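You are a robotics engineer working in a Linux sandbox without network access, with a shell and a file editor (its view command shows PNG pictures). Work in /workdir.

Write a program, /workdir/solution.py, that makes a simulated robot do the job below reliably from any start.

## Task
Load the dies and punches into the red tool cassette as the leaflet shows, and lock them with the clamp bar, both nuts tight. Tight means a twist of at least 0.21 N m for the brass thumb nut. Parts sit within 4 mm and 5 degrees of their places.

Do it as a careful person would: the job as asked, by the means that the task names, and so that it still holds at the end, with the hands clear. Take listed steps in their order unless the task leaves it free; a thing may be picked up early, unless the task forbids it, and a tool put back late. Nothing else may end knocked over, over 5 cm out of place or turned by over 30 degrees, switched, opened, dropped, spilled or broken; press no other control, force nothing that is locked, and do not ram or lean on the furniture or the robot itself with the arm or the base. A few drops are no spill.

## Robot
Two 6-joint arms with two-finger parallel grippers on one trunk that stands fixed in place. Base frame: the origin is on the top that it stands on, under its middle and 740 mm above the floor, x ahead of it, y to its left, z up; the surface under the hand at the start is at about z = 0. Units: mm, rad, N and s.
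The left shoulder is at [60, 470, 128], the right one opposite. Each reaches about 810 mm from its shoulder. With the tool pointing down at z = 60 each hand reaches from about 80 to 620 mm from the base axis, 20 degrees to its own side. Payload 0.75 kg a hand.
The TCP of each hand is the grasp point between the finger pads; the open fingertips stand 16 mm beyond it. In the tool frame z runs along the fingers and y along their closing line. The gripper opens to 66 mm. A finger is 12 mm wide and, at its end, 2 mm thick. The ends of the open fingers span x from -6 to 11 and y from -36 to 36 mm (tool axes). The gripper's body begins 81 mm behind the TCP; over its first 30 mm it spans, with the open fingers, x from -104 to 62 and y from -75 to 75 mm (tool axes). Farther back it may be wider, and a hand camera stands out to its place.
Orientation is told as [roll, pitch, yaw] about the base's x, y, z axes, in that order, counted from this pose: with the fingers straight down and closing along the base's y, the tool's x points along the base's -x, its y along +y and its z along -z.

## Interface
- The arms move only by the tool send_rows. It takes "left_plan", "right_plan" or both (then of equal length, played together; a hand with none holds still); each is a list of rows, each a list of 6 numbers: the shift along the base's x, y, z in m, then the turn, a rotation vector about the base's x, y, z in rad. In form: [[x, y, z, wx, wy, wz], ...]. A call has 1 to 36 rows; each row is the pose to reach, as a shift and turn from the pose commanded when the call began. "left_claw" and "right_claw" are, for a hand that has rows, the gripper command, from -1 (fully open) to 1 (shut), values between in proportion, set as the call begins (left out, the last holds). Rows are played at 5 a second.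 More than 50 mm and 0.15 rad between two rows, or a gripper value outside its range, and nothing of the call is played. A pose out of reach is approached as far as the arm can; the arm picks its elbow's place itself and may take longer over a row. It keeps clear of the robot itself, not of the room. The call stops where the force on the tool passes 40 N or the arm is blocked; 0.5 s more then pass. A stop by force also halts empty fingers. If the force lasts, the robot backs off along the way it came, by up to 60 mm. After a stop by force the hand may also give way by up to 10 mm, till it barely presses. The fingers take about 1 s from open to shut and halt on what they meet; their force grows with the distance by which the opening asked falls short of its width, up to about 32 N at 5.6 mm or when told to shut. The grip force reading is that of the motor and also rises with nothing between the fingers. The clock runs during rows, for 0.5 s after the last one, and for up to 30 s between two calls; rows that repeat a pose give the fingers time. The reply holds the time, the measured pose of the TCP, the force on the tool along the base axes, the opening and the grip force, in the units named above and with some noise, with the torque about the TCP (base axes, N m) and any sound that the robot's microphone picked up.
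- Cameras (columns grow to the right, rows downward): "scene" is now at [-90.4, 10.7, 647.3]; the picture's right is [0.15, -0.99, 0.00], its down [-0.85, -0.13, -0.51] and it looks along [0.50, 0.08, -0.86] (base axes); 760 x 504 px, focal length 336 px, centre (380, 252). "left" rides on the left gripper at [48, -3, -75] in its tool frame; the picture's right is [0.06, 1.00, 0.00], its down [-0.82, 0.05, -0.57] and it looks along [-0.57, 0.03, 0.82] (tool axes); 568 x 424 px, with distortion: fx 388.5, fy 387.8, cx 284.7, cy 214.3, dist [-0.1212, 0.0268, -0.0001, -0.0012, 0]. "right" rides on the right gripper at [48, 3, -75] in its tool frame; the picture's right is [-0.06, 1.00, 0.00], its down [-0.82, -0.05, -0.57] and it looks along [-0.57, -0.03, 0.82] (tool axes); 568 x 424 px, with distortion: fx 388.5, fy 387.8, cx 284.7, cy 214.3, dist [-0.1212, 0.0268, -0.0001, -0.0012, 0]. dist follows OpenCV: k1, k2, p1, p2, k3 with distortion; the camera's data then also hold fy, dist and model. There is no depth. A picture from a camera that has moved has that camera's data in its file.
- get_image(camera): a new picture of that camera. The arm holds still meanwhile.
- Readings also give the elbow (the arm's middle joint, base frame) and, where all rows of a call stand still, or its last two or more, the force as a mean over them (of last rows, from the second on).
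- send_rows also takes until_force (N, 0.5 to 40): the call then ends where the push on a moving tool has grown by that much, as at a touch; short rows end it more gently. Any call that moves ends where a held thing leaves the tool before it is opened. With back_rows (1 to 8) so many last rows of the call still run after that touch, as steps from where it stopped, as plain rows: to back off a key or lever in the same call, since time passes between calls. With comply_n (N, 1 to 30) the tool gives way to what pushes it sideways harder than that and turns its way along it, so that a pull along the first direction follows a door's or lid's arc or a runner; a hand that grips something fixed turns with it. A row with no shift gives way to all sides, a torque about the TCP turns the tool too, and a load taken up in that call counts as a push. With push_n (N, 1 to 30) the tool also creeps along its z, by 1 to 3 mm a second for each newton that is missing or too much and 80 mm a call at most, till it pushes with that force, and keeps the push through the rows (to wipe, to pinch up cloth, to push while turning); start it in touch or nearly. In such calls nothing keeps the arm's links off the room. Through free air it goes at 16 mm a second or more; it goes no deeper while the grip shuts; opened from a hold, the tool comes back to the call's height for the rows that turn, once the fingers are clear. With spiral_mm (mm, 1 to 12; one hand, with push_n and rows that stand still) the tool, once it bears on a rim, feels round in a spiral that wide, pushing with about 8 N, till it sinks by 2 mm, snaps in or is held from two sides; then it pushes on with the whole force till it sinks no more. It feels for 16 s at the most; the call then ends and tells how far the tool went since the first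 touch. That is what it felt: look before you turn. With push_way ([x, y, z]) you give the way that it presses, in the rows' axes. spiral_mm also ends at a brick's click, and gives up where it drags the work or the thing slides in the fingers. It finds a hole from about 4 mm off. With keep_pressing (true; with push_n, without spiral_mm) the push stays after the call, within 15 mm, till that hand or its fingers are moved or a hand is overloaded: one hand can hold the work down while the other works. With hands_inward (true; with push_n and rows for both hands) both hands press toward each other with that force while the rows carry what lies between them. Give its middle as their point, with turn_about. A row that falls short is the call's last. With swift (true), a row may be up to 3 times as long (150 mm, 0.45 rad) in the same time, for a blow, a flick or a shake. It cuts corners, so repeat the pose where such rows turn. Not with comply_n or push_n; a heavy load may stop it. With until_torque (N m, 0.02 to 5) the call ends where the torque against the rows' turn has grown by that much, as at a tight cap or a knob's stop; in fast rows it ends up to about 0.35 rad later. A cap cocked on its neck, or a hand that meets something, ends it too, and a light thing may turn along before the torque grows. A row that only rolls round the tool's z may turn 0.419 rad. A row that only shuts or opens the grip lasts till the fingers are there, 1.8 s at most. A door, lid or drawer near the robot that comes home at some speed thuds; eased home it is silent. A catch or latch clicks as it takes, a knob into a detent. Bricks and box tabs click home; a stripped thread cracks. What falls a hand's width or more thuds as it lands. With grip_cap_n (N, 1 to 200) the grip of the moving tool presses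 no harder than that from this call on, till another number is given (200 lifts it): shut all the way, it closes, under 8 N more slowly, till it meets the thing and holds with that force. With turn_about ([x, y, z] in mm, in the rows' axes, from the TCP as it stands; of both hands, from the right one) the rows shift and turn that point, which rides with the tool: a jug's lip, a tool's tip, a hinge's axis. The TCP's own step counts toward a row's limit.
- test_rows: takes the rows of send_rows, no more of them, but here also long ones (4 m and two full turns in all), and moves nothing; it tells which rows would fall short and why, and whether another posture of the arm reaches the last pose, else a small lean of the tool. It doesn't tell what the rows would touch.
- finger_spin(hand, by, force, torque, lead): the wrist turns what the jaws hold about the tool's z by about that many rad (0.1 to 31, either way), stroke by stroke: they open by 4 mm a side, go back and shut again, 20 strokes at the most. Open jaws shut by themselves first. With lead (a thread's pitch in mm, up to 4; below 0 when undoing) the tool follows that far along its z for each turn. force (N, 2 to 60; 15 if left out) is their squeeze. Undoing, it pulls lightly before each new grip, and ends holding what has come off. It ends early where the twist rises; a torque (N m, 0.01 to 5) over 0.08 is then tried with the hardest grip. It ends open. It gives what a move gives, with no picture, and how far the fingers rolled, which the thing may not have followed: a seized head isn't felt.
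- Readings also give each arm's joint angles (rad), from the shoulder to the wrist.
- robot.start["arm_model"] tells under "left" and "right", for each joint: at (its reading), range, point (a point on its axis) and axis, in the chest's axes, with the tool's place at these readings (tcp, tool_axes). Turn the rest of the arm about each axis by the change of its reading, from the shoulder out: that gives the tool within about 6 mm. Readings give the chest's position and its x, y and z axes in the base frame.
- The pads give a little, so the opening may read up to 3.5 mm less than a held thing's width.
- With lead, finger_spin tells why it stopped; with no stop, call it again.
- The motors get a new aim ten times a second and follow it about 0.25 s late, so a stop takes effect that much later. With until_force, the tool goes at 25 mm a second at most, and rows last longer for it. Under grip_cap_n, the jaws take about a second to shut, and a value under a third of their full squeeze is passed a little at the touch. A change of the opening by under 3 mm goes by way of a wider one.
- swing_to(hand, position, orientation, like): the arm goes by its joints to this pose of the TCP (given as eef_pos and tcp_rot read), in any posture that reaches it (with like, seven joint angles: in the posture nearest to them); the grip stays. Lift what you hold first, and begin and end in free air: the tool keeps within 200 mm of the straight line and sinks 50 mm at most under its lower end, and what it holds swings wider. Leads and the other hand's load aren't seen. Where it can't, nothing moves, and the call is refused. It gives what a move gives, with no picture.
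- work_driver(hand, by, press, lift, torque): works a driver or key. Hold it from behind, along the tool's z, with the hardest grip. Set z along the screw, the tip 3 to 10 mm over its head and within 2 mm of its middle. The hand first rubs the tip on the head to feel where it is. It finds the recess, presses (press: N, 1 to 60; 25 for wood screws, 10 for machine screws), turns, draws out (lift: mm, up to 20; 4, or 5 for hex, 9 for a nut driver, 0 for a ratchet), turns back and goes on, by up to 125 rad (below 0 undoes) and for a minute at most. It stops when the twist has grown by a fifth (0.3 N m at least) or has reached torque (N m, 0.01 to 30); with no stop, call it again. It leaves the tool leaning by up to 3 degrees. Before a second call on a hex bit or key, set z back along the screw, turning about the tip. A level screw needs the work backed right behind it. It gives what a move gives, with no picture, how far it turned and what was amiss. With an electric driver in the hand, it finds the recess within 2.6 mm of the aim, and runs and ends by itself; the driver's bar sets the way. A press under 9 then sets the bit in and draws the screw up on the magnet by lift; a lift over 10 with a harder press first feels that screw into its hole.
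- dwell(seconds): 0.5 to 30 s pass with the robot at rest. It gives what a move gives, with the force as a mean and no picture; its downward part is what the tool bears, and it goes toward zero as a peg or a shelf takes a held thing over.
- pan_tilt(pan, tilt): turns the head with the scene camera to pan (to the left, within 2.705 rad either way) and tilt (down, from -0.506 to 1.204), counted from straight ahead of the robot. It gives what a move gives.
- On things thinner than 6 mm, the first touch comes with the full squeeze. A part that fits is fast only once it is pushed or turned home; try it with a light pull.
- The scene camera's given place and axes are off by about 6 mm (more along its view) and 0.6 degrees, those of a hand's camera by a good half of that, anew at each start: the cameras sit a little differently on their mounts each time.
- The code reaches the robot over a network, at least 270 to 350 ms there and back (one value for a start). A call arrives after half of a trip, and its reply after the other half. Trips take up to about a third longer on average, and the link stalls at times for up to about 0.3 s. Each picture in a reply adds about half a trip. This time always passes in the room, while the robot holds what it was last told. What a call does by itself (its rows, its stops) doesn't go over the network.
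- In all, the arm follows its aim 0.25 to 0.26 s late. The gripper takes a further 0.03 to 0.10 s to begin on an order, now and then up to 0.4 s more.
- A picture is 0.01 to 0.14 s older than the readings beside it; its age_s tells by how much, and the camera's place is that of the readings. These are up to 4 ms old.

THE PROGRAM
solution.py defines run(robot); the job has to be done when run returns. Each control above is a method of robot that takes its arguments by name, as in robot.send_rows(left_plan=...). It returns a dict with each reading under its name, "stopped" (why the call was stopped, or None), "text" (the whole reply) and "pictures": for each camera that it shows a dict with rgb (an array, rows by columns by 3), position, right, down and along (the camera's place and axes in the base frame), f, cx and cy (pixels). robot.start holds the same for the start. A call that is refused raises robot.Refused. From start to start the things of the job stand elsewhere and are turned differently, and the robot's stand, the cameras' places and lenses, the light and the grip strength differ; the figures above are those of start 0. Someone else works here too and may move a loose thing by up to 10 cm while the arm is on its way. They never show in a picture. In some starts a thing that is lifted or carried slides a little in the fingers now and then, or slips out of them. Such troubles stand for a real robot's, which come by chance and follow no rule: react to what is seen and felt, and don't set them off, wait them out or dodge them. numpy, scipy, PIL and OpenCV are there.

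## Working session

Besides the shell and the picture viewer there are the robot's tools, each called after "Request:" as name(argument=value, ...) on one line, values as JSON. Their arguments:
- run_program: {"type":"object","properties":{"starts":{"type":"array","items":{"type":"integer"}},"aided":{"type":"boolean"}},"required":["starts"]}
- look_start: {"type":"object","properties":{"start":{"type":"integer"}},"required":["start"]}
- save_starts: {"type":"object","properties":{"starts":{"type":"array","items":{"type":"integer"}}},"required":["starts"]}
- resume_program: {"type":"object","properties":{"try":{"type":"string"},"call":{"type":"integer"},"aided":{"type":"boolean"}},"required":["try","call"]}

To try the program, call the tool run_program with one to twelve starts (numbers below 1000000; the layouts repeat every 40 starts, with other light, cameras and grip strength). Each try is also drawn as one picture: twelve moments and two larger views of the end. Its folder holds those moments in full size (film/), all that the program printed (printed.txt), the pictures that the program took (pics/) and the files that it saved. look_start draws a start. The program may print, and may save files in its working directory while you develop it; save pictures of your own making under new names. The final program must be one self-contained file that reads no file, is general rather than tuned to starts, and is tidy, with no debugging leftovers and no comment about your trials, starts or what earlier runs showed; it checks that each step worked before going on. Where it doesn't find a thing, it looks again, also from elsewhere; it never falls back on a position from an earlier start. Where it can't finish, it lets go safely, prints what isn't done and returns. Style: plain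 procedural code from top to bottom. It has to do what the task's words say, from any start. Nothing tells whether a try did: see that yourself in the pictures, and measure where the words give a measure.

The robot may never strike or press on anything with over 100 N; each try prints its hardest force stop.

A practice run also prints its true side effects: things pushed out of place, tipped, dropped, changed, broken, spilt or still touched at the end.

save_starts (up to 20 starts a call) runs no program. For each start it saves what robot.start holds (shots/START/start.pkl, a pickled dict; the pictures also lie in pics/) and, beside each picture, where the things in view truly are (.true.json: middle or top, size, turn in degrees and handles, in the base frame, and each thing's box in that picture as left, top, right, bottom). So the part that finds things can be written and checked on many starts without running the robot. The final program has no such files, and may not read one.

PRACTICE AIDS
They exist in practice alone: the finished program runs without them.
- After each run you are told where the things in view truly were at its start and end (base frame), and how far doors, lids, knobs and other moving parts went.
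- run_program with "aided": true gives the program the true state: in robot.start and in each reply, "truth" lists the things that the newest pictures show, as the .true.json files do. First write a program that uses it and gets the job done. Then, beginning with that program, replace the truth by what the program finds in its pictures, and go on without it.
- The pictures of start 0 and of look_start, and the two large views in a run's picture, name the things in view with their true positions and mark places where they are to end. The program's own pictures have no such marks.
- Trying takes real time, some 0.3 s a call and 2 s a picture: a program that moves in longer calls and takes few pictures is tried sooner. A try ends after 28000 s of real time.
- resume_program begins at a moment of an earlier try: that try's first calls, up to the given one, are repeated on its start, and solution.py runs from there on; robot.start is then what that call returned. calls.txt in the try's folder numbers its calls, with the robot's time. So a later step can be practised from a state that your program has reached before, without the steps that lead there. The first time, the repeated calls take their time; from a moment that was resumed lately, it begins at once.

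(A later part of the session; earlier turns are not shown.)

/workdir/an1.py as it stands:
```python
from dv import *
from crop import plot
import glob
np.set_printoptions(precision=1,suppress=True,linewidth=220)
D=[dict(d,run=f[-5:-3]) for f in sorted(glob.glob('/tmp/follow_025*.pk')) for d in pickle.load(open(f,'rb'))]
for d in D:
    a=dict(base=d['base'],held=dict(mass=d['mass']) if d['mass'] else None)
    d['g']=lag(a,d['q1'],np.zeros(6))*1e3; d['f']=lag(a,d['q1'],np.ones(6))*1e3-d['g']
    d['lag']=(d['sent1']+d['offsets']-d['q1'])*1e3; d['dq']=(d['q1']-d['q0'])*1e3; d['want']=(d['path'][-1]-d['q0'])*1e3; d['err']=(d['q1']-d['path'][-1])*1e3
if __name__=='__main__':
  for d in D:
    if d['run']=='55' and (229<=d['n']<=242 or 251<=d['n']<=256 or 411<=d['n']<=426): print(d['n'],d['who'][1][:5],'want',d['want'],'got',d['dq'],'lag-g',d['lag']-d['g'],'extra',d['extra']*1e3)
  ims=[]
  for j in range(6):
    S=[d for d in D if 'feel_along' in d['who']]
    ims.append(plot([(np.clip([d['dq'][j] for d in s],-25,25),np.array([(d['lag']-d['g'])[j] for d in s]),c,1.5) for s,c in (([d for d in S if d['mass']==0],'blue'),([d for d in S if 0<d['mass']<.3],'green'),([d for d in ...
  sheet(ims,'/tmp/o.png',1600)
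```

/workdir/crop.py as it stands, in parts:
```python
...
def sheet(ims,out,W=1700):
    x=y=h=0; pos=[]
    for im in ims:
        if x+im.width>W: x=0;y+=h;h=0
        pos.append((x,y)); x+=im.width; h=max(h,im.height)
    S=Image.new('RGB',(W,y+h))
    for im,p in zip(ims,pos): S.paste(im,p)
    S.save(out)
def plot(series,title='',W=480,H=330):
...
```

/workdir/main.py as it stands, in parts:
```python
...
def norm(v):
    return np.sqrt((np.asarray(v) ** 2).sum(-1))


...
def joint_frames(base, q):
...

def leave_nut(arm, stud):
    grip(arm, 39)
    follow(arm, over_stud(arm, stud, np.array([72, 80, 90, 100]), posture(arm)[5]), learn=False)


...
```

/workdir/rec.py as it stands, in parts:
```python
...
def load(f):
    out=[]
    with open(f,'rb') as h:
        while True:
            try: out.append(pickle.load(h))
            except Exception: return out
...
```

View /tmp/o.png

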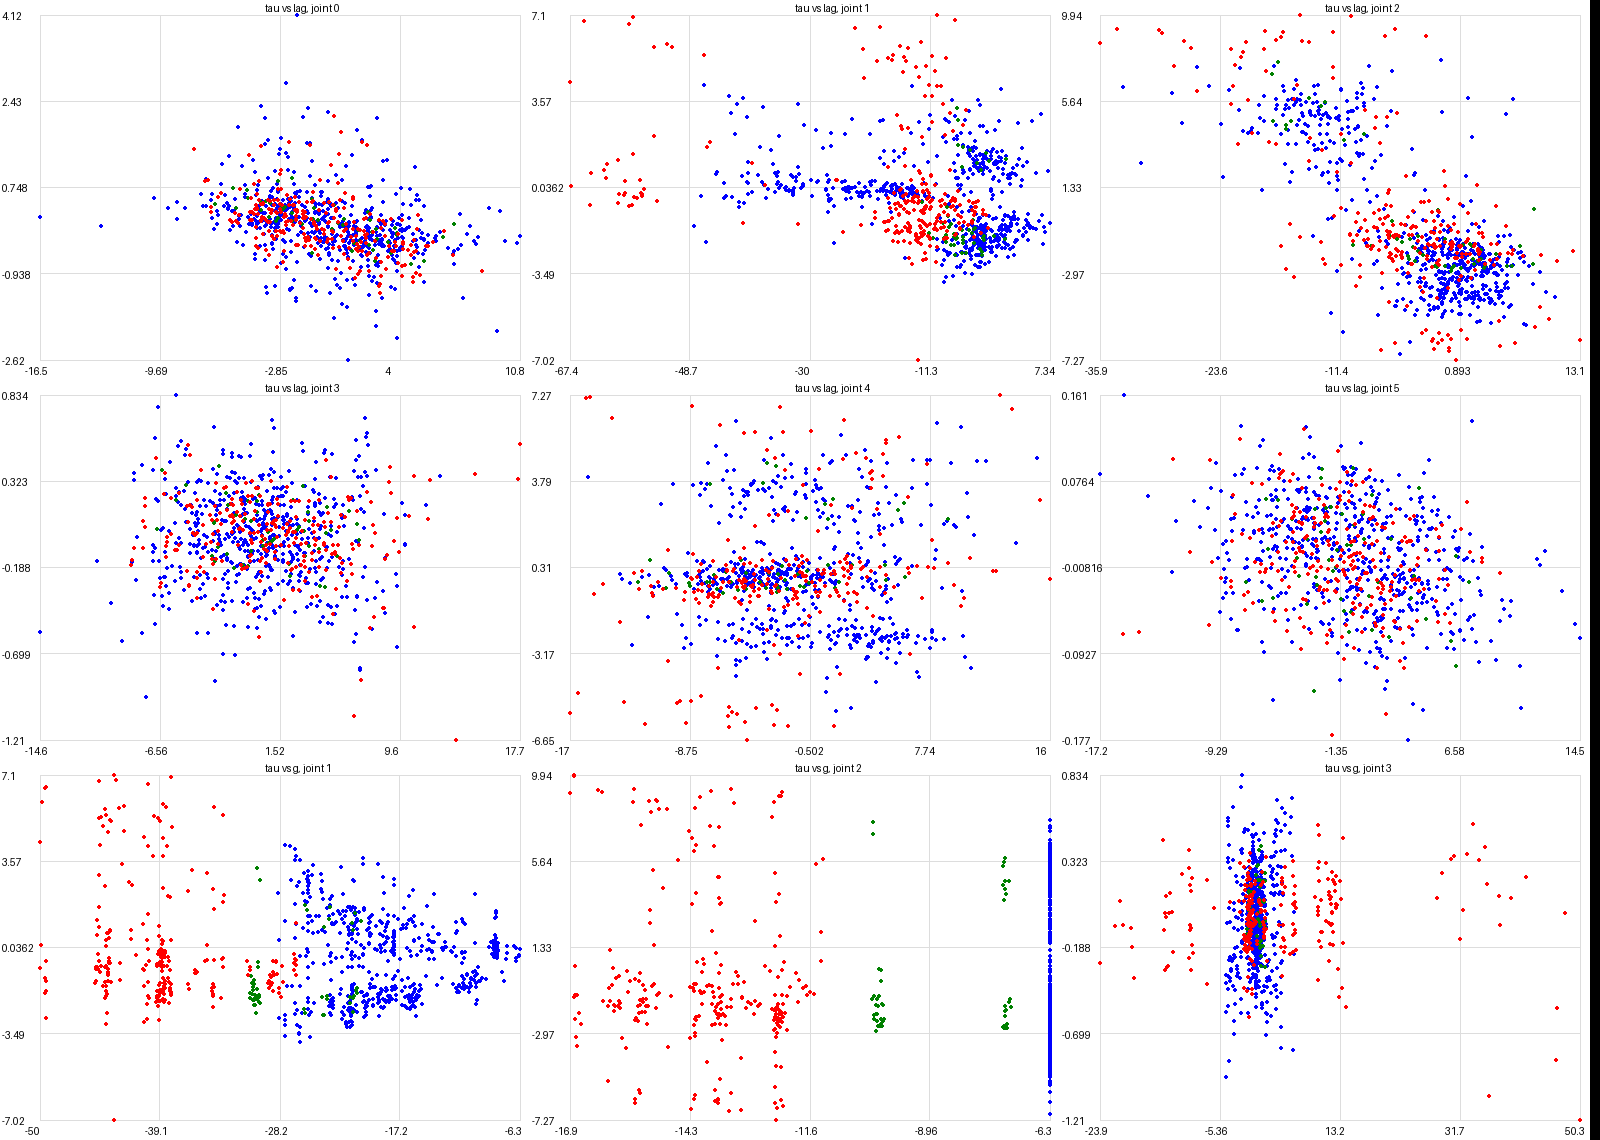

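```bash
cd /workdir; cat > an3.py <<'E'
from an1 import *
def jac(base,q,back=0):
    fr=joint_frames(base,q); p=fr[5][:3,3]-back*fr[5][:3,2]
    return np.array([np.r_[np.cross(F[:3,a],p-F[:3,3])/1000,F[:3,a]] for F,a in zip(fr,JOINT_AXES)]).T
for d in D:
    d['J']=jac(d['base'],d['q1']); d['tau']=d['J'][:3].T@d['F'][:3]; d['tauw']=jac(d['base'],d['q1'],200)[:3].T@d['F'][:3]
if __name__=='__main__':
  ims=[]
  S=[d for d in D if 'take_nut' not in d['who'] and 'let_go' not in d['who'] and d['learn']]
  G=(([d for d in S if d['mass']==0],'blue'),([d for d in S if 0<d['mass']<.3],'green'),([d for d in S if d['mass']>=.3],'red'))
  for key in ('tau','tauw'):
   for j in range(3):
    ims.append(plot([(np.array([d['lag'][j] for d in s]),np.array([d[key][j] for d in s]),c,1.5) for s,c in G],key+' vs lag, joint %d'%j,530,380))
  ims.append(plot([(np.array([d['q1'][2] for d in s]),np.array([norm(d['F'][:3]) for d in s]),c,1.5) for s,c in G],'F vs elbow',530,380))
  ims.append(plot([(np.array([d['q1'][2] for d in s]),np.array([d['F'][2] for d in s]),c,1.5) for s,c in G],'Fz vs elbow',530,380))
  ims.append(plot([(np.array([d['lag'][2] for d in s]),np.array([norm(d['F'][:3]) for d in s]),c,1.5) for s,c in G],'F vs elbow lag',530,380))
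  sheet(ims,'/tmp/o.png',1600)
E
python3 an3.py
```

```text
(no output)
```

View /tmp/o.png

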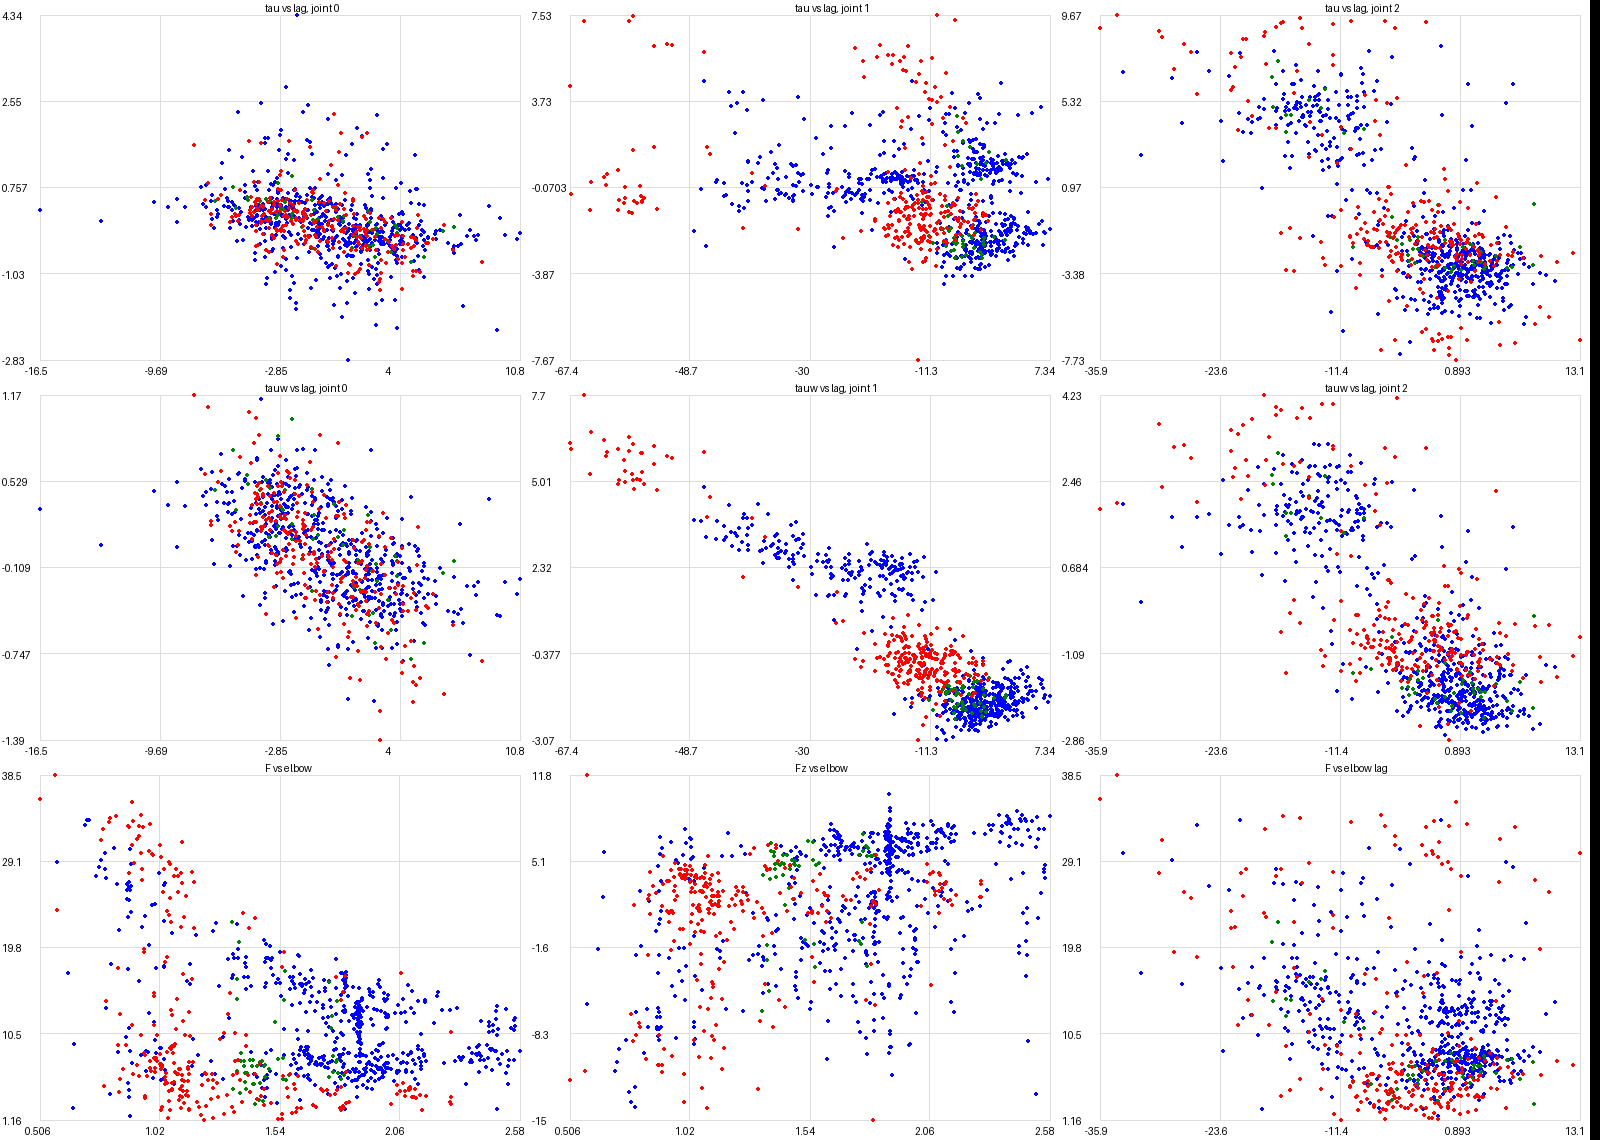

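```bash
cd /workdir; cat > an4.py <<'E'
from an3 import *
# raw tip error without extra, in runs of feel_along
runs=[];prev=None
for d in D:
    J=jac(d['base'],d['q1'],-25)
    d['tip']=J[:3]@d['err']; d['raw']=J[:3]@(d['err']-d['extra']*1e3); d['rawj']=d['err']-d['extra']*1e3; d['rot']=J[3:]@d['rawj']
    if 'feel_along' in d['who']:
        if prev is None or prev['n']!=d['n']-1 or 'feel_along' not in prev['who']: runs.append([prev] if prev else [])
        runs[-1].append(d)
    prev=d
if __name__=='__main__':
  for r in runs:
    if r[-1]['run'] in ('55',) and len(r)>3 and r[-1]['mass']>0:
        print(r[-1]['n'],r[-1]['kind'],r[-1]['arm'],'q',r[-1]['q1'].round(2).tolist())
        for d in r: print('   want',d['want'],'way',d['way1'],'rawj',d['rawj'],'raw',d['raw'],'rot',d['rot'],len(d['path']))
E
python3 an4.py | head -90
```

```text
114 ear punch right q [1.08, 0.83, 0.88, 0.13, 1.21, 2.61]
   want [ 197.6  463.4 -838.   397.5  296.6 4673.7] way [ 1.  1. -1.  1. -1.  1.] rawj [ 3.6 -7.1 -7.8  5.7  5.   0.6] raw [-2.6  2.6  7. ] rot [11.6  0.5  3.5] 63
   want [ -0.5   4.4  32.5  -9.5 -30.9  -1.9] way [ 0.3  1.   1.  -1.  -1.  -1. ] rawj [  4.8 -12.    5.2  10.  -13.6  -1.5] raw [-3.1  4.6  6.5] rot [22.5 -1.2  3.4] 3
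   want [-1.1  8.9  4.5 -3.3 -2.9 -1. ] way [-1.  1.  1. -1. -1. -1.] rawj [  2.7 -11.6  -0.6  16.7 -10.2  -0.7] raw [-2.9  5.4  8.3] rot [27.4  3.8  0.2] 2
   want [  2.1   4.4  22.   -5.6 -24.2  -3.8] way [ 1.  1.  1. -1. -1. -1.] rawj [  2.6 -10.5   2.7  12.2  -7.7  -1.4] raw [-2.6  3.7  6.2] rot [19.3  2.9  1.4] 3
161 ear punch right q [1.77, 0.06, 2.17, -0.31, 0.97, -1.19]
   want [  718.7  -812.7  1325.5  -500.6  -685.7 -3902.3] way [ 1.  1.  1. -1. -1.  1.] rawj [  6.9  -3.7 -10.3 -18.9   5.7   1.5] raw [0.7 4.2 4.7] rot [ 12.2 -14.7  14.2] 70
   want [ -9.   16.   23.6  18.  -35.4   2.1] way [-1.  1.  1.  1. -1.  1.] rawj [ -0.   -3.5  -8.5 -10.6   4.    2.2] raw [1.5 3.4 3.6] rot [10.3 -7.6  3.1] 3
   want [  6.9  15.2   9.  -13.2 -23.3   8.5] way [ 1.  1.  1. -1. -1.  1.] rawj [  3.4  -2.3  -7.  -18.2   4.5   3.7] raw [1.8 3.3 3.2] rot [  8.9 -14.    9.6] 2
   want [ -3.4  14.9   8.5   2.3 -25.4   8. ] way [-1.  1.  1.  1. -1.  1.] rawj [ -0.8  -6.8  -0.7 -16.2  -4.6   5. ] raw [2.4 3.1 2.9] rot [15.2 -9.3  5.5] 2
183 ear punch right q [1.09, 0.83, 0.87, 0.13, 1.22, 2.61]
   want [ -679.8   798.9 -1317.    435.    220.1  3861.6] way [-1.  1. -1.  1. -1.  1.] rawj [ -3.1  -3.2 -13.   13.5   4.6  -0.7] raw [0.2 2.6 6.7] rot [16.7  6.2 -2.4] 70
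   want [  0.3   6.3  26.7  -6.2 -24.1  -7.3] way [-0.6  1.   1.  -1.  -1.  -1. ] rawj [-3.1 -8.5 -4.2 10.4 -7.6 -3.4] raw [1.4 3.2 7.3] rot [22.7 -1.4 -1.7] 3
   want [ 0.   9.2  8.9  4.1 -9.3 -0.3] way [-0.6  1.   1.   1.  -1.  -1. ] rawj [-2.9 -8.9 -6.  12.6 -7.6 -2.4] raw [1.2 4.  8.3] rot [25.6 -0.2 -2.9] 2
   want [ -0.2   5.2  18.1  -1.2 -20.9  -4. ] way [-0.8  1.   1.  -0.5 -1.  -1. ] rawj [ -2.6 -10.1  -7.    9.5  -3.5  -2.7] raw [1.3 3.4 9. ] rot [22.6 -2.1 -1.6] 2
209 ear punch right q [1.05, 0.68, 1.12, 0.0, 1.36, 2.61]
   want [  -14.3   935.6 -1336.3     3.9   408.9  2005.2] way [-1.   1.  -1.   0.8 -1.   1. ] rawj [ -3.3 -10.7   5.6   0.4  -8.    2.4] raw [1.9 0.1 3.9] rot [11.5 -6.2 -5.8] 36
   want [ 0.2 19.9 -7.  -2.   3.2 -3.3] way [-0.8  1.  -1.  -1.   1.  -1. ] rawj [-3.1 -7.2 -3.7 -0.4  0.6 -0.7] raw [2.2 0.4 4.9] rot [ 8.7 -5.5 -2.3] 2
   want [ -0.2   2.7  23.8   0.9 -29.2   3. ] way [-1.   1.   1.   0.1 -1.   1. ] rawj [-2.3 -6.7 -6.8 -1.1  1.8  2.9] raw [2.3 1.1 5.5] rot [ 9.6 -6.8 -4.9] 2
   want [ -0.8   6.1  16.7   0.7 -21.4  -3.7] way [-1.  1.  1.  1. -1. -1.] rawj [ -1.2  -2.7 -11.6  -2.3   5.3   0.8] raw [2.2 1.6 4.8] rot [ 6.6 -6.5 -1.4] 2
240 orange punch right q [1.05, 0.68, 1.15, 0.15, 1.08, 2.56]
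   want [-309.6  437.4 -976.9  341.1  112.8 3303.5] way [-1.  1. -1.  1. -1.  1.] rawj [ -1.4  -0.4 -16.3   9.9   3.9   6.8] raw [0.1 2.9 6.1] rot [16.   4.  -7.1] 47
   want [ -0.8  -2.9  45.4  -3.4 -35.  -13.4] way [-1. -1.  1. -1. -1. -1.] rawj [ -0.7   1.4 -15.5  10.2   1.7  -1.3] raw [-0.   3.6  4.8] rot [15.8  2.4  0.6] 3
   want [ -0.7  -0.8  25.4   0.7 -24.7   4.1] way [-1.  -1.   1.  -0.2 -1.   1. ] rawj [  0.   -1.7 -10.6   7.8  -1.1  -4.4] raw [-0.1  3.2  5. ] rot [15.4 -1.1  3.9] 2
   want [ -0.7   5.2  19.6   3.6 -23.5  -0.7] way [-1.   1.   1.   1.  -1.   0.1] rawj [ -0.3  -4.1 -11.7   8.9  -1.   -4. ] raw [0.1 3.6 6.8] rot [19.  -1.8  2.9] 2
   want [  0.4   5.4  24.    0.  -25.7  -4.3] way [-0.6  1.   1.   1.  -1.  -1. ] rawj [-0.  -8.8 -3.9  7.9 -8.6  1.9] raw [0.2 3.6 7.1] rot [22.2 -3.4 -3.8] 3
   want [ -0.2   8.5  13.5   2.2 -17.3  -9.8] way [-0.9  1.   1.   1.  -1.  -1. ] rawj [  0.1  -3.8 -14.7  11.8   1.2   0.1] raw [-0.4  4.4  7.6] rot [20.8  1.5 -1.1] 2
   want [ -0.1  -0.3  30.7  -2.5 -34.2  -2. ] way [-0.9  0.7  1.  -1.  -1.  -1. ] rawj [-0.6 -3.7 -7.   7.1 -2.8  1.1] raw [0.4 2.9 4.9] rot [15.1 -0.5 -3. ] 2
   want [  0.6   5.4  10.9   6.1 -19.8  -4.8] way [-0.1  1.   1.   1.  -1.  -1. ] rawj [-0.7 -8.8 -2.9  5.9 -8.7  2.4] raw [1.  3.2 6.7] rot [20.3 -4.6 -5.2] 2
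   want [  0.2  11.3  13.2   2.7 -17.5  -5.1] way [ 0.1  1.   1.   1.  -1.  -1. ] rawj [ -1.  -10.5  -3.8   9.9  -2.9  -0.4] raw [0.  2.9 7.8] rot [19.6 -0.3 -2.9] 3
   want [  0.3   8.7  17.   -2.4 -28.7  -1. ] way [ 0.5  1.   1.  -1.  -1.  -1. ] rawj [ -0.1 -11.1  -0.3   9.2  -9.9   0.3] raw [0.2 3.6 7.3] rot [22.6 -3.  -3.8] 3
   want [ -0.9   8.2  11.5   2.4 -15.4  -4.5] way [-0.6  1.   1.   1.  -1.  -1. ] rawj [  0.5  -5.7 -11.6   7.9  -1.    2.6] raw [0.4 4.5 7.5] rot [19.6 -1.8 -3.9] 2
   want [ -0.6   2.9  25.2   3.  -30.9  -6.1] way [-1.  1.  1.  1. -1. -1.] rawj [ 1.5 -9.3 -4.6  3.7 -4.3  4.6] raw [0.3 3.5 7.2] rot [17.4 -4.9 -4.5] 2
268 blue punch right q [1.05, 0.64, 1.05, 0.07, 1.34, 2.6]
   want [ 596.5  166.2 -554.3   16.4  144.8 2267.7] way [ 1.  1. -1.  1. -1.  1.] rawj [ 3.4 -3.8 -4.3  4.5  0.7  2.9] raw [-2.1  2.   3.6] rot [8.7 0.6 0.8] 33
   want [-10.3   5.6  26.5   4.7 -27.9 -13.1] way [-1.  1.  1.  1. -1. -1.] rawj [ 0.3 -4.7 -0.4  1.3 -6.2  1.6] raw [0.4 1.6 2.9] rot [10.4 -4.3 -1.7] 3
   want [  3.1   1.2  23.5   3.4 -20.8  -0.8] way [ 1.  1.  1.  1. -1. -1.] rawj [ 0.4 -2.9 -9.9  4.4  1.1 -1.6] raw [-0.   2.4  4.9] rot [12.3 -2.2  2.1] 2
   want [ -0.1  -0.4  35.1  -2.8 -34.3   1.3] way [ 0.9  0.5  1.  -1.  -1.   0.6] rawj [ 0.7 -3.3 -3.   3.  -4.7 -0.5] raw [0.1 2.1 3. ] rot [11.  -3.1  0.7] 3
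   want [ -0.2   2.8  17.1   1.8 -20.4  -3.1] way [ 0.6  1.   1.   1.  -1.  -1. ] rawj [  1.1   0.5 -10.6   2.    2.3   2.2] raw [0.1 2.3 3.1] rot [ 7.7 -1.9 -1. ] 2
   want [ -0.4  -0.6  29.9   1.4 -32.6  -4.6] way [ 0.1  0.3  1.   1.  -1.  -1. ] rawj [ 2.2 -0.7 -1.4  5.6 -3.5 -0.6] raw [-1.5  2.2  1. ] rot [7.5 2.  2. ] 2
   want [ -1.1   5.4  11.7  -3.2 -19.3   0.9] way [-1.   1.   1.  -1.  -1.   0.1] rawj [ -1.4  -0.9 -12.2   1.1   5.4  -2.7] raw [1.4 1.5 4.3] rot [ 7.2 -3.3  1.6] 2
277 blue punch right q [1.05, 0.67, 1.15, 0.07, 1.21, 2.59]
   want [  3.6  -7.3 -34.    3.7  43.3   6. ] way [ 1. -1. -1.  1.  1.  1.] rawj [  2.5  -1.2 -13.3   3.6  10.5   0.2] raw [-1.5  1.8  4.8] rot [5.3 1.1 2.8] 4
   want [ -0.6   2.3  37.8   3.1 -43.5  -2.6] way [ 0.3  1.   1.   1.  -1.  -1. ] rawj [ 3.3 -3.2 -5.3  3.2 -1.1  3.4] raw [-1.3  2.7  3.5] rot [ 9.8 -1.6 -0.5] 3
   want [ -0.8   6.1  13.1   0.8 -13.7  -5.1] way [-0.7  1.   1.   1.  -1.  -1. ] rawj [  1.1  -9.9  11.    2.9 -16.    4.5] raw [-0.4  1.6  2.4] rot [14.2 -4.5 -4.9] 2
   want [ 2.2 11.7  3.5  0.8 -9.7 -3. ] way [ 1.  1.  1.  1. -1. -1.] rawj [ 2.2 -4.9  5.4  3.9 -4.  -1.3] raw [-1.9  0.8  1.1] rot [5.  1.4 2.6] 2
   want [ -1.1   0.8  24.   -0.6 -36.1   3.9] way [-0.4  1.   1.   0.3 -1.   1. ] rawj [ 0.7 -2.9 -1.4  2.6 -3.8  1.3] raw [-0.1  1.7  2.2] rot [ 8.3 -1.7 -1.3] 2
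   want [  1.5   4.6  24.    1.9 -23.9  -4.5] way [ 1.  1.  1.  1. -1. -1.] rawj [ 2.2 -5.  -1.4  4.1 -4.8  0. ] raw [-0.9  2.6  3.4] rot [11.6 -2.2  1.1] 3
   want [ -1.5   9.4  15.9  -0.9 -22.2  -0.5] way [-0.8  1.   1.  -0.1 -1.  -1. ] rawj [-0.6 -7.7 -1.1  8.3 -6.1 -2.5] raw [0.  2.8 4.9] rot [17.  -1.  -0.4] 3
   want [  2.9  10.6  14.6  -3.6 -21.4   0.7] way [ 1.   1.   1.  -1.  -1.  -0.1] rawj [ 2.  -7.8  0.5 -0.5 -8.1 -3.6] raw [0.4 2.6 4.3] rot [13.1 -8.7  5.2] 3
299 green die left q [-1.09, 0.38, 1.62, -0.02, 1.13, 0.48]
   want [-539.5   20.6  -68.6   -3.7   41.9  674.9] way [-1.   1.   1.  -0.9 -1.  -0.4] rawj [ -1.1  -4.3 -11.3  -4.2   6.2   2.7] raw [-0.1 -3.   5.1] rot [-10.1  -0.7  -2.4] 27
   want [  7.3   9.5  24.3 -10.  -32.   10.6] way [ 1.  1.  1. -1. -1.  1.] rawj [ 3.7 -7.7 -5.7 -0.9 -0.3  0.4] raw [ 2.5 -1.7  5. ] rot [-12.5  -5.5   3.5] 3
   want [ -4.9  13.1   6.1  -3.4 -14.9   2.5] way [-1.  1.  1. -1. -1.  1.] rawj [ 2.  -3.  -8.6  0.9  2.3  4.4] raw [ 2.2 -1.9  3.7] rot [-7.9 -5.  -2.8] 2
   want [  1.6   5.5  14.   -2.  -23.8  -3.7] way [ 1.  1.  1. -1. -1. -1.] rawj [ 5.  -2.1 -9.9 -3.2  3.1  3.8] raw [ 2.7 -2.   3.7] rot [-9.4 -1.5  2.5] 2
330 red die left q [-1.13, 0.46, 1.5, 0.01, 1.19, -2.71]
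   want [  344.5   736.3 -1105.6     5.3   357.3 -4968.5] way [ 1.  1. -1.  1. -1. -1.] rawj [ 1.6 -4.7  1.6  3.2 -0.6  0.1] raw [1.2 0.8 1.7] rot [-2.  -4.4  0.9] 65
   want [-10.3   7.5  19.   15.6 -20.6 -13.9] way [-1.  1.  1.  1. -1. -1.] rawj [-2.1 -7.3  0.6  3.8 -4.9  3.7] raw [ 0.4 -1.1  3.2] rot [-8.9 -8.2 -6.7] 3
   want [  3.6   9.2  19.3  -0.5 -20.6  -4.1] way [ 1.   1.   1.   0.4 -1.  -1. ] rawj [ 2.  -4.4 -4.8  5.   0.5  3.3] raw [ 2.4 -0.5  3.5] rot [-5.7 -8.  -2.5] 3
   want [ -4.1   4.4  22.7  -1.1 -30.   -0. ] way [-1.   1.   1.  -0.9 -1.  -1. ] rawj [-1.3 -4.2 -6.3 -0.7  0.1 -0.4] raw [ 0.2 -2.2  3.8] rot [-9.8 -3.8 -0.7] 2
   want [  3.2   7.8  18.    5.8 -24.    3.2] way [ 1.  1.  1.  1. -1.  1.] rawj [  2.    0.9 -12.    0.2   8.1   0.9] raw [ 1.7 -1.3  3.1] rot [-2.7 -1.5  1.1] 3
   want [ -3.3   3.6  21.2  -0.7 -32.1  -1.9] way [-1.   1.   1.   0.1 -1.  -1. ] rawj [-0.6 -2.9 -2.9  1.7  2.  -0.5] raw [ 0.4 -0.6  2.2] rot [-2.8 -3.1 -0.6] 2
   want [  2.5  12.9   5.5  -1.4 -17.8   0.9] way [ 1.   1.   1.  -1.  -1.   0.2] rawj [ 1.5 -3.2 -2.2  1.2  1.8 -0.3] raw [ 1.1 -0.1  2.1] rot [-2.8 -2.6  1.4] 2
   want [ -2.2  10.1  13.1   0.7 -23.4  -0.7] way [-1.   1.   1.  -0.2 -1.  -0.7] rawj [-3.5 -4.6 -5.8  3.6  3.5  0.1] raw [-0.2 -1.8  3.8] rot [-4.9 -5.9 -4.8] 2
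   want [  5.   11.9  16.5  -2.2 -25.   -0.9] way [ 1.  1.  1. -1. -1. -1.] rawj [-1.2 -4.8 -5.7 -1.1  5.3  1.6] raw [-0.2 -1.4  3.8] rot [-5.  -1.3 -2.4] 3
361 blue die left q [-1.15, 0.58, 1.3, -0.02, 1.28, -2.72]
   want [  164.5   251.3  -581.4    13.3   338.8 -4688.5] way [ 1.   1.  -1.  -0.4 -1.  -1. ] rawj [  2.5  -5.2 -10.5   4.8   0.3  -2.8] raw [ 3.2 -1.5  5.8] rot [-12.1 -10.6   4.8] 62
   want [ -1.2  17.1  16.2  -7.9 -13.8   1.4] way [-0.4  1.   1.  -1.  -1.   0.8] rawj [-0.  -9.5 -3.2  3.7 -5.   0.8] raw [ 1.7 -1.8  5.6] rot [-14.7 -10.5  -1.3] 4
   want [  2.5   9.1  13.1   1.1 -19.9  -3.3] way [ 1.   1.   1.   0.3 -1.  -1. ] rawj [ 2.7 -8.6 -8.4  0.1  1.4  5. ] raw [ 2.2 -1.6  6.7] rot [-14.3  -6.5  -2.4] 2
   want [ -2.7   4.5  24.5   3.5 -31.1  -3.9] way [-1.  1.  1.  1. -1. -1.] rawj [ 0.4 -7.4 -7.2  0.6  0.1  2.1] raw [ 1.2 -2.   5.8] rot [-13.   -6.3  -1.9] 3
   want [  2.3   5.   16.8  -0.5 -23.1   3.2] way [ 1.   1.   1.   0.4 -1.   1. ] rawj [  0.   -6.5 -11.8   5.2   2.1   0.5] raw [ 2.4 -2.5  6.6] rot [-12.7 -11.2  -1.6] 2
   want [  0.3   6.   21.6  -4.7 -25.9   1.9] way [ 1.  1.  1. -1. -1.  1.] rawj [  2.6  -6.5 -11.    3.7   3.5   3.4] raw [ 3.1 -1.8  6.4] rot [-11.4  -8.9  -1.8] 3
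   want [ -2.6   7.6  15.2   1.5 -25.   -2.6] way [-1.   1.   1.   0.8 -1.  -1. ] rawj [-2.7 -7.8 -9.3  2.6  1.4 -1.3] raw [ 0.5 -3.1  6.5] rot [-13.2  -8.6  -2.2] 2
   want [  5.3   9.5  13.3   1.  -21.1   5. ] way [ 1.  1.  1.  1. -1.  1.] rawj [  1.3 -10.5 -11.3  -1.2   3.8   4.4] raw [ 1.8 -3.   8.5] rot [-16.9  -6.3  -2.9] 3
   want [ -4.1  11.6  16.    3.7 -25.2  -5.4] way [-1.  1.  1.  1. -1. -1.] rawj [ 1.  -8.5 -8.9 -3.3 -1.7  5.8] raw [ 1.4 -3.7  6.8] rot [-18.8  -4.8  -3.8] 3
392 yellow die left q [-1.19, 0.71, 1.07, -0.0, 1.36, 0.39]
   want [  0.3   2.1 -44.2   0.3  42.5   0.7] way [ 0.7  1.  -1.  -0.7  1.   1. ] rawj [  4.5   1.6 -16.2  -4.    8.3   3.6] raw [ 2. -1.  4.] rot [-7.4  1.3  0.8] 4
   want [  0.3   1.5  34.8   1.6 -37.9   0.8] way [ 1.  1.  1.  1. -1.  1.] rawj [  4.5   4.1 -18.2  -1.4   6.6   5.7] raw [ 2.9 -1.6  3.3] rot [-7.5 -1.6 -1.2] 3
   want [ -0.1  -0.8  27.1  -2.6 -25.1  -2. ] way [ 0.9  0.   1.  -1.  -1.  -1. ] rawj [  4.9   1.8 -14.8   0.8   5.5   1.4] raw [ 3.4 -1.1  3.5] rot [-6.7 -3.6  3.4] 2
   want [ -0.4   5.   20.   -2.2 -25.    4.4] way [ 0.4  1.   1.  -1.  -1.   1. ] rawj [  5.   -1.2 -10.8  -3.6  -0.4   4.9] raw [ 2.8 -1.9  3.9] rot [-12.8  -1.4   0.3] 2
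   want [ -0.2   6.7  17.7   4.3 -19.5  -3.4] way [ 0.2  1.   1.   1.  -1.  -1. ] rawj [ 5.2 -2.7 -7.4 -5.2 -0.7  8.5] raw [ 2.3 -1.5  3.7] rot [-12.    0.7  -2.8] 2
   want [ -0.2   5.9  16.9   1.7 -24.5  -3.4] way [-0.  1.  1.  1. -1. -1.] rawj [ 2.4 -7.8  0.7  1.6 -5.6 -0.7] raw [ 2.1 -0.9  4. ] rot [-11.3  -6.2   2.8] 2
   want [  2.7  10.5  10.7  -6.8 -19.2   9.3] way [ 1.  1.  1. -1. -1.  1.] rawj [ 3.3 -4.7 -2.6 -0.2 -3.7  4.3] raw [ 2.3 -1.1  3.3] rot [-10.4  -4.   -0.9] 2
   want [ -0.9   3.   20.8   1.8 -25.5  -4.8] way [-0.2  1.   1.   1.  -1.  -1. ] rawj [ 4.6 -5.4 -6.3 -2.7  0.3  1. ] raw [ 2.5 -1.3  4.8] rot [-11.7  -1.8   4. ] 2
   want [ -1.3   7.6  19.9   2.5 -27.1   3.4] way [-1.  1.  1.  1. -1.  1.] rawj [ 2.2 -0.9 -8.1  0.3  0.5  6.4] raw [ 2.  -1.7  2.9] rot [-7.8 -3.5 -4.3] 3
424 clamp bar left q [-1.02, 0.33, 1.48, -0.15, 1.11, -2.55]
   want [  2.9  -1.8 -33.9   1.2  44.   -7.4] way [ 1.  -1.  -1.   0.6  1.  -1. ] rawj [ 4.5 -1.4 -5.7 -6.5 -2.1  1.5] raw [ 1.7 -1.2  3. ] rot [-11.2   0.3   3.7] 3
   want [ -4.3   3.3  28.3  -0.4 -24.8  -0.3] way [-1.   1.   1.   0.1 -1.  -1. ] rawj [ 0.3 -4.5 -8.8 -9.7 -4.7  2.3] raw [-0.1 -3.6  5.8] rot [-20.3  -1.6  -0.6] 3
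   want [  4.2   6.   26.3   2.  -23.3   3.1] way [ 1.  1.  1.  1. -1.  1.] rawj [ 3.6 -6.3 -9.8 -9.  -2.3  3.3] raw [ 1.5 -2.6  6.9] rot [-20.4  -2.8   1.7] 3
   want [ -3.4   5.4  23.2  -2.  -27.9   3. ] way [-1.  1.  1. -1. -1.  1.] rawj [-1.3 -5.2 -7.8 -7.2 -6.8  1.9] raw [ 0.  -4.   5.8] rot [-20.5  -4.7  -1.1] 3
```

```bash
cd /workdir; cat > an5.py <<'E'
from an4 import *
def moments(d,q):
    frames=joint_frames(d['base'],q)
    def moment(mass, place, joints):
        return mass / 1000 * np.array([np.cross(place - F[:3, 3], [0, 0, -1]) @ F[:3, axis] * (j < joints) for j, (F, axis) in enumerate(zip(frames, JOINT_AXES))])
    own = (moment(0.8, put(frames[1], np.array([42., 0, 210])), 2) + moment(0.9, put(frames[2], np.array([0., 0, 150])), 3) + moment(0.9, put(frames[5], np.array([-10., 0, -125])), 5))
    return own,moment(d['mass'], put(frames[5], np.array([0., 0, 20])), 5)
for d in D:
    d['own'],d['load']=moments(d,d['q1']); p=np.r_[[d['q0']],d['path']]; d['last']=(p[-1]-p[max(len(p)-5,0)])*1e3 if len(p)>5 else d['dq']
free=[d for d in D if not {'take_nut','leave_nut','let_go'}&set(d['who']) and d['who'][1]!='lower' and not ('lower' in d['who'] and d['tip'][2]>2.5)]
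if __name__=='__main__':
  np.set_printoptions(precision=2)
  for j in range(6):
   for run in (None,'45','52','55','59'):
    S=[d for d in free if abs(d['last'][j])>6 and (run is None or d['run']==run)]
    s=np.sign([d['last'][j] for d in S]); own=np.array([d['own'][j] for d in S]); load=np.array([d['load'][j] for d in S]); y=np.array([d['lag'][j] for d in S])
    A=np.c_[np.ones(len(S)),own,load,s,s*abs(own),s*load*np.sign(own)]
    wt=np.ones(len(S))
    for _ in range(5):
        x=np.linalg.solve((A.T*wt)@A+1e-4*np.eye(6),(A.T*wt)@y); r=y-A@x; wt=1/(1+(r/5)**2)
    print(j,run,len(S),x,'sd %.1f'%(1.48*np.median(abs(r))),'own',own.min().round(2),own.max().round(2),'load',load.max().round(2))
  for kind in sorted({d['kind'] for d in D if d['kind']}):
    S=[d for d in free if d['kind']==kind and 'feel_along' in d['who']]
    print(kind,len(S),S[0]['mass'],np.mean([d['rawj'] for d in S],0),np.mean([d['raw'] for d in S],0))
  S=[d for d in free if d['kind'] is None and 'feel_along' in d['who']]; print(len(S),np.mean([d['rawj'] for d in S],0),np.mean([d['raw'] for d in S],0))
E
python3 an5.py
```

```text
0 None 439 [  -0.15   -5.89  -81.42    2.94 -126.58   -0.84] sd 2.0 own -0.01 0.01 load 0.0
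0 45 151 [ -0.22 -22.24 -22.96   2.48 -40.54  22.48] sd 2.2 own -0.0 0.0 load -0.0
0 52 85 [   0.38   25.91  -18.03    3.2  -138.68    8.38] sd 2.4 own -0.01 0.01 load 0.0
0 55 114 [ -0.15   2.84  -5.47   3.02 -25.54 -32.1 ] sd 1.9 own -0.0 0.0 load 0.0
0 59 89 [ -0.4   -1.64 -17.08   2.92 -56.48  -4.48] sd 1.8 own -0.0 0.0 load 0.0
1 None 694 [ -2.61 -24.72 -49.95   8.62  11.39  19.25] sd 2.8 own 0.07 1.05 load 0.31
1 45 232 [ -3.37 -22.9  -51.72   7.72  11.49  23.97] sd 2.5 own 0.09 1.05 load 0.26
1 52 113 [ -3.76 -22.87 -48.12  10.45   9.9   16.75] sd 3.1 own 0.07 1.04 load 0.31
1 55 181 [ -2.76 -24.86 -55.48   9.06  10.31  21.6 ] sd 2.7 own 0.08 1.04 load 0.31
1 59 168 [ -0.98 -27.2  -45.92   7.81  13.07  18.53] sd 2.3 own 0.08 0.98 load 0.28
2 None 798 [ -4.55  -4.89 -30.91   6.55   2.07   2.06] sd 4.1 own 0.25 0.43 load 0.18
2 45 254 [ -6.26  -1.17 -33.98   5.36   2.55  11.93] sd 3.9 own 0.25 0.43 load 0.16
2 52 125 [ -4.39  -6.25 -54.53  12.23 -13.95  -8.29] sd 4.2 own 0.34 0.43 load 0.18
2 55 215 [ -2.76  -7.44  -6.6    6.19   5.71 -19.83] sd 3.6 own 0.31 0.43 load 0.18
2 59 204 [ -2.05 -12.48 -41.71   3.72  11.27   0.38] sd 3.5 own 0.32 0.43 load 0.17
3 None 421 [   0.01 -126.88 -129.27    1.96   14.35  -17.91] sd 2.5 own -0.04 0.03 load 0.03
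3 45 123 [   0.24 -124.77 -119.22    1.84   13.36  -18.88] sd 2.4 own -0.04 0.03 load 0.02
3 52 97 [  -0.1  -145.12 -108.88    2.93  -42.9    35.41] sd 2.5 own -0.04 0.03 load 0.0
3 55 98 [   0.04 -133.17 -162.64    1.78   26.58  -29.24] sd 2.3 own -0.03 0.03 load 0.03
3 59 103 [  -0.21 -106.97 -177.85    1.3    67.94   67.54] sd 2.2 own -0.03 0.03 load 0.0
4 None 834 [  0.43 -46.61 -57.82   3.64  11.82   2.27] sd 3.7 own -0.06 0.03 load 0.03
4 45 273 [  1.1  -35.46 -61.43   3.7   -2.14  48.75] sd 3.8 own -0.06 0.03 load 0.03
4 52 129 [  0.82 -83.45 109.8    3.48  16.15  22.95] sd 3.8 own -0.03 0.03 load 0.03
4 55 223 [ -1.08 -33.54 -83.54   3.08  61.68 -12.07] sd 3.7 own -0.03 0.03 load 0.03
4 59 209 [  0.58 -31.58  31.14   3.41  35.37 -30.5 ] sd 3.7 own -0.03 0.03 load 0.02
5 None 514 [-0.4   0.    0.    2.64  0.    0.  ] sd 3.8 own 0.0 0.0 load 0.0
5 45 160 [-0.48  0.    0.    3.    0.    0.  ] sd 3.5 own -0.0 -0.0 load -0.0
5 52 109 [0.12 0.   0.   3.13 0.   0.  ] sd 4.7 own 0.0 0.0 load -0.0
5 55 124 [-0.61  0.    0.    2.27  0.    0.  ] sd 3.8 own 0.0 0.0 load 0.0
5 59 121 [-0.46  0.    0.    2.11  0.    0.  ] sd 3.4 own -0.0 -0.0 load -0.0
blue die 24 0.5499999999999999 [ 0.8  -8.47 -5.88 -1.17 -1.71  2.44] [ 1.43 -0.91  5.81]
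blue punch 34 0.3125 [ 0.73 -5.5  -1.56 10.84 -3.64  1.2 ] [0.52 2.55 4.42]
clamp bar 26 0.35 [ 0.37 -4.64 -6.06 -3.82 -5.57  1.68] [-0.7  -0.86  5.4 ]
ear punch 35 0.5 [-0.32 -7.66 -3.64  4.29 -0.73  0.38] [0.75 1.63 5.49]
green die 12 0.43999999999999995 [ 0.61 -6.46 -5.18 -1.62 -0.64  2.11] [ 0.74 -2.28  4.26]
nut 18 0.06 [ 0.31 -2.21 -0.82 -2.28 -0.19  0.22] [ 0.14 -0.44  1.21]
orange punch 39 0.4375 [ 0.5  -6.52 -4.58  7.21 -2.41 -0.18] [0.63 2.7  5.68]
red die 24 0.21999999999999997 [-0.04 -4.3  -3.15  0.76 -0.1   0.51] [ 0.28 -0.46  2.91]
yellow die 28 0.32999999999999996 [ 0.37 -4.18 -3.53 -2.05 -2.3   1.02] [ 1.07 -1.15  3.37]
164 [ 0.59 -1.02 -1.1  -0.04 -0.3   0.55] [ 0.17 -0.06  0.68]
```

```bash
cd /workdir; cat > an6.py <<'E'
from an5 import *
np.set_printoptions(precision=2)
def model(d,way,fr=np.array([2.9,8.6,7.3,2.1,3.8,2.6])):
    own,load=d['own'],d['load']
    return -(np.array([0,2.6,6.3,0,0,0])+own*[0,24.7,0,127,47,0]+load*[0,50,31,130,58,0])+way*(fr+abs(own)*[0,11.4,0,0,0,0]+abs(load)*[0,19,0,0,0,0])
for d in D: d['Jt']=jac(d['base'],d['q1'],-25)[:3]
def test(delta):
    out=[];prev=None;way=np.zeros(6)
    for d in D:
        if len(d['path'])>6: way=d['way1'].copy()
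        else: way=np.clip(way+d['dq']/delta,-1,1)
        d['st']=way; d['res']=d['lag']-model(d,way); d['rt']=d['Jt']@d['res']
    R=[[d for d in r if len(d['path'])<=6 and not('lower' in d['who'] and d['tip'][2]>2.5)] for r in runs if 'take_nut' not in r[-1]['who']]
    res=np.concatenate([np.array([d['rt'] for d in r])-np.mean([d['rt'] for d in r],0) for r in R if len(r)>3])
    mean=np.array([np.mean([d['rt'] for d in r],0) for r in R if len(r)>3])
    dif=np.concatenate([np.diff([d['rt'] for d in r],axis=0) for r in R if len(r)>3]); dif2=np.concatenate([np.array([d['rt'] for d in r])[2:]-np.array([d['rt'] for d in r])[:-2] for r in R if len(r)>3])
    return 'within',res.std(0),'means sd',mean.std(0),mean.mean(0),'diff',dif.std(0),'diff2',dif2.std(0)
for dl in (0.2,0.5,1,2,3,5): print(dl,*test(np.full(6,dl)))
for j in range(6):
    for dl in (0.2,1,4):
        x=np.full(6,1.);x[j]=dl; print(j,dl,*test(x))
test(np.full(6,1.))
ims=[]
for j in range(3):
    S=[d for d in free if len(d['path'])<=6]
    for d in S: d['y']=(d['lag']-model(d,0))[j]/(model(d,1)-model(d,0))[j]
    ims.append(plot([(np.clip([d['dq'][j] for d in s],-8,8),np.array([d['y'] for d in s]),c,1.5) for s,c in (([d for d in S if d['way0'][j]>.5],'blue'),([d for d in S if d['way0'][j]<-.5],'red'))],'joint %d'%j,530,480))
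sheet(ims,'/tmp/o.png',1600)
E
python3 an6.py
```

```text
0.2 within [0.79 0.68 4.05] means sd [0.56 0.55 1.62] [-0.05 -0.01 -0.56] diff [1.11 0.92 6.3 ] diff2 [1.28 1.06 6.69]
0.5 within [0.79 0.66 4.2 ] means sd [0.57 0.54 1.64] [-0.05 -0.01 -0.55] diff [1.13 0.9  6.67] diff2 [1.35 1.04 7.2 ]
1 within [0.76 0.62 4.22] means sd [0.57 0.5  1.61] [-0.06 -0.   -0.43] diff [1.1  0.86 6.68] diff2 [1.3  0.98 7.19]
2 within [0.76 0.6  4.26] means sd [0.57 0.48 1.81] [-0.07  0.01 -0.32] diff [1.12 0.84 6.32] diff2 [1.25 0.98 7.61]
3 within [0.81 0.62 4.37] means sd [0.61 0.48 2.  ] [-0.1   0.03 -0.24] diff [1.19 0.85 6.18] diff2 [1.3  1.02 7.95]
5 within [0.9  0.65 4.32] means sd [0.63 0.53 2.11] [-0.05  0.07 -0.06] diff [1.34 0.9  6.04] diff2 [1.4  1.06 7.89]
0 0.2 within [0.78 0.63 4.22] means sd [0.57 0.53 1.61] [-0.04 -0.   -0.43] diff [1.1  0.88 6.68] diff2 [1.26 1.   7.19]
0 1 within [0.76 0.62 4.22] means sd [0.57 0.5  1.61] [-0.06 -0.   -0.43] diff [1.1  0.86 6.68] diff2 [1.3  0.98 7.19]
0 4 within [0.88 0.66 4.22] means sd [0.65 0.5  1.61] [-0.11  0.03 -0.43] diff [1.32 0.91 6.68] diff2 [1.41 1.06 7.19]
1 0.2 within [0.76 0.65 4.04] means sd [0.57 0.52 1.61] [-0.07 -0.   -0.56] diff [1.11 0.88 6.3 ] diff2 [1.3  1.05 6.68]
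1 1 within [0.76 0.62 4.22] means sd [0.57 0.5  1.61] [-0.06 -0.   -0.43] diff [1.1  0.86 6.68] diff2 [1.3  0.98 7.19]
1 4 within [0.77 0.59 4.46] means sd [0.58 0.5  2.18] [-0.05  0.   -0.14] diff [1.1  0.82 6.16] diff2 [1.32 0.95 8.07]
2 0.2 within [0.78 0.64 4.22] means sd [0.57 0.51 1.61] [-0.06 -0.01 -0.43] diff [1.13 0.89 6.69] diff2 [1.34 1.   7.19]
2 1 within [0.76 0.62 4.22] means sd [0.57 0.5  1.61] [-0.06 -0.   -0.43] diff [1.1  0.86 6.68] diff2 [1.3  0.98 7.19]
2 4 within [0.75 0.62 4.23] means sd [0.57 0.49 1.59] [-0.05  0.01 -0.42] diff [1.11 0.87 6.72] diff2 [1.27 1.04 7.23]
3 0.2 within [0.76 0.62 4.22] means sd [0.56 0.51 1.61] [-0.06 -0.   -0.43] diff [1.1  0.86 6.68] diff2 [1.3  0.98 7.19]
3 1 within [0.76 0.62 4.22] means sd [0.57 0.5  1.61] [-0.06 -0.   -0.43] diff [1.1  0.86 6.68] diff2 [1.3  0.98 7.19]
3 4 within [0.77 0.63 4.22] means sd [0.56 0.51 1.61] [-0.03  0.   -0.43] diff [1.1  0.88 6.69] diff2 [1.31 0.99 7.19]
4 0.2 within [0.76 0.62 4.22] means sd [0.57 0.5  1.61] [-0.06 -0.   -0.43] diff [1.11 0.86 6.68] diff2 [1.3  0.98 7.19]
4 1 within [0.76 0.62 4.22] means sd [0.57 0.5  1.61] [-0.06 -0.   -0.43] diff [1.1  0.86 6.68] diff2 [1.3  0.98 7.19]
4 4 within [0.77 0.62 4.22] means sd [0.57 0.5  1.61] [-0.06 -0.   -0.43] diff [1.1  0.86 6.68] diff2 [1.31 0.97 7.19]
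5 0.2 within [0.76 0.62 4.22] means sd [0.57 0.5  1.61] [-0.06 -0.   -0.43] diff [1.1  0.86 6.68] diff2 [1.3  0.98 7.19]
5 1 within [0.76 0.62 4.22] means sd [0.57 0.5  1.61] [-0.06 -0.   -0.43] diff [1.1  0.86 6.68] diff2 [1.3  0.98 7.19]
5 4 within [0.76 0.62 4.22] means sd [0.57 0.5  1.61] [-0.06 -0.   -0.43] diff [1.1  0.86 6.68] diff2 [1.3  0.98 7.19]
```

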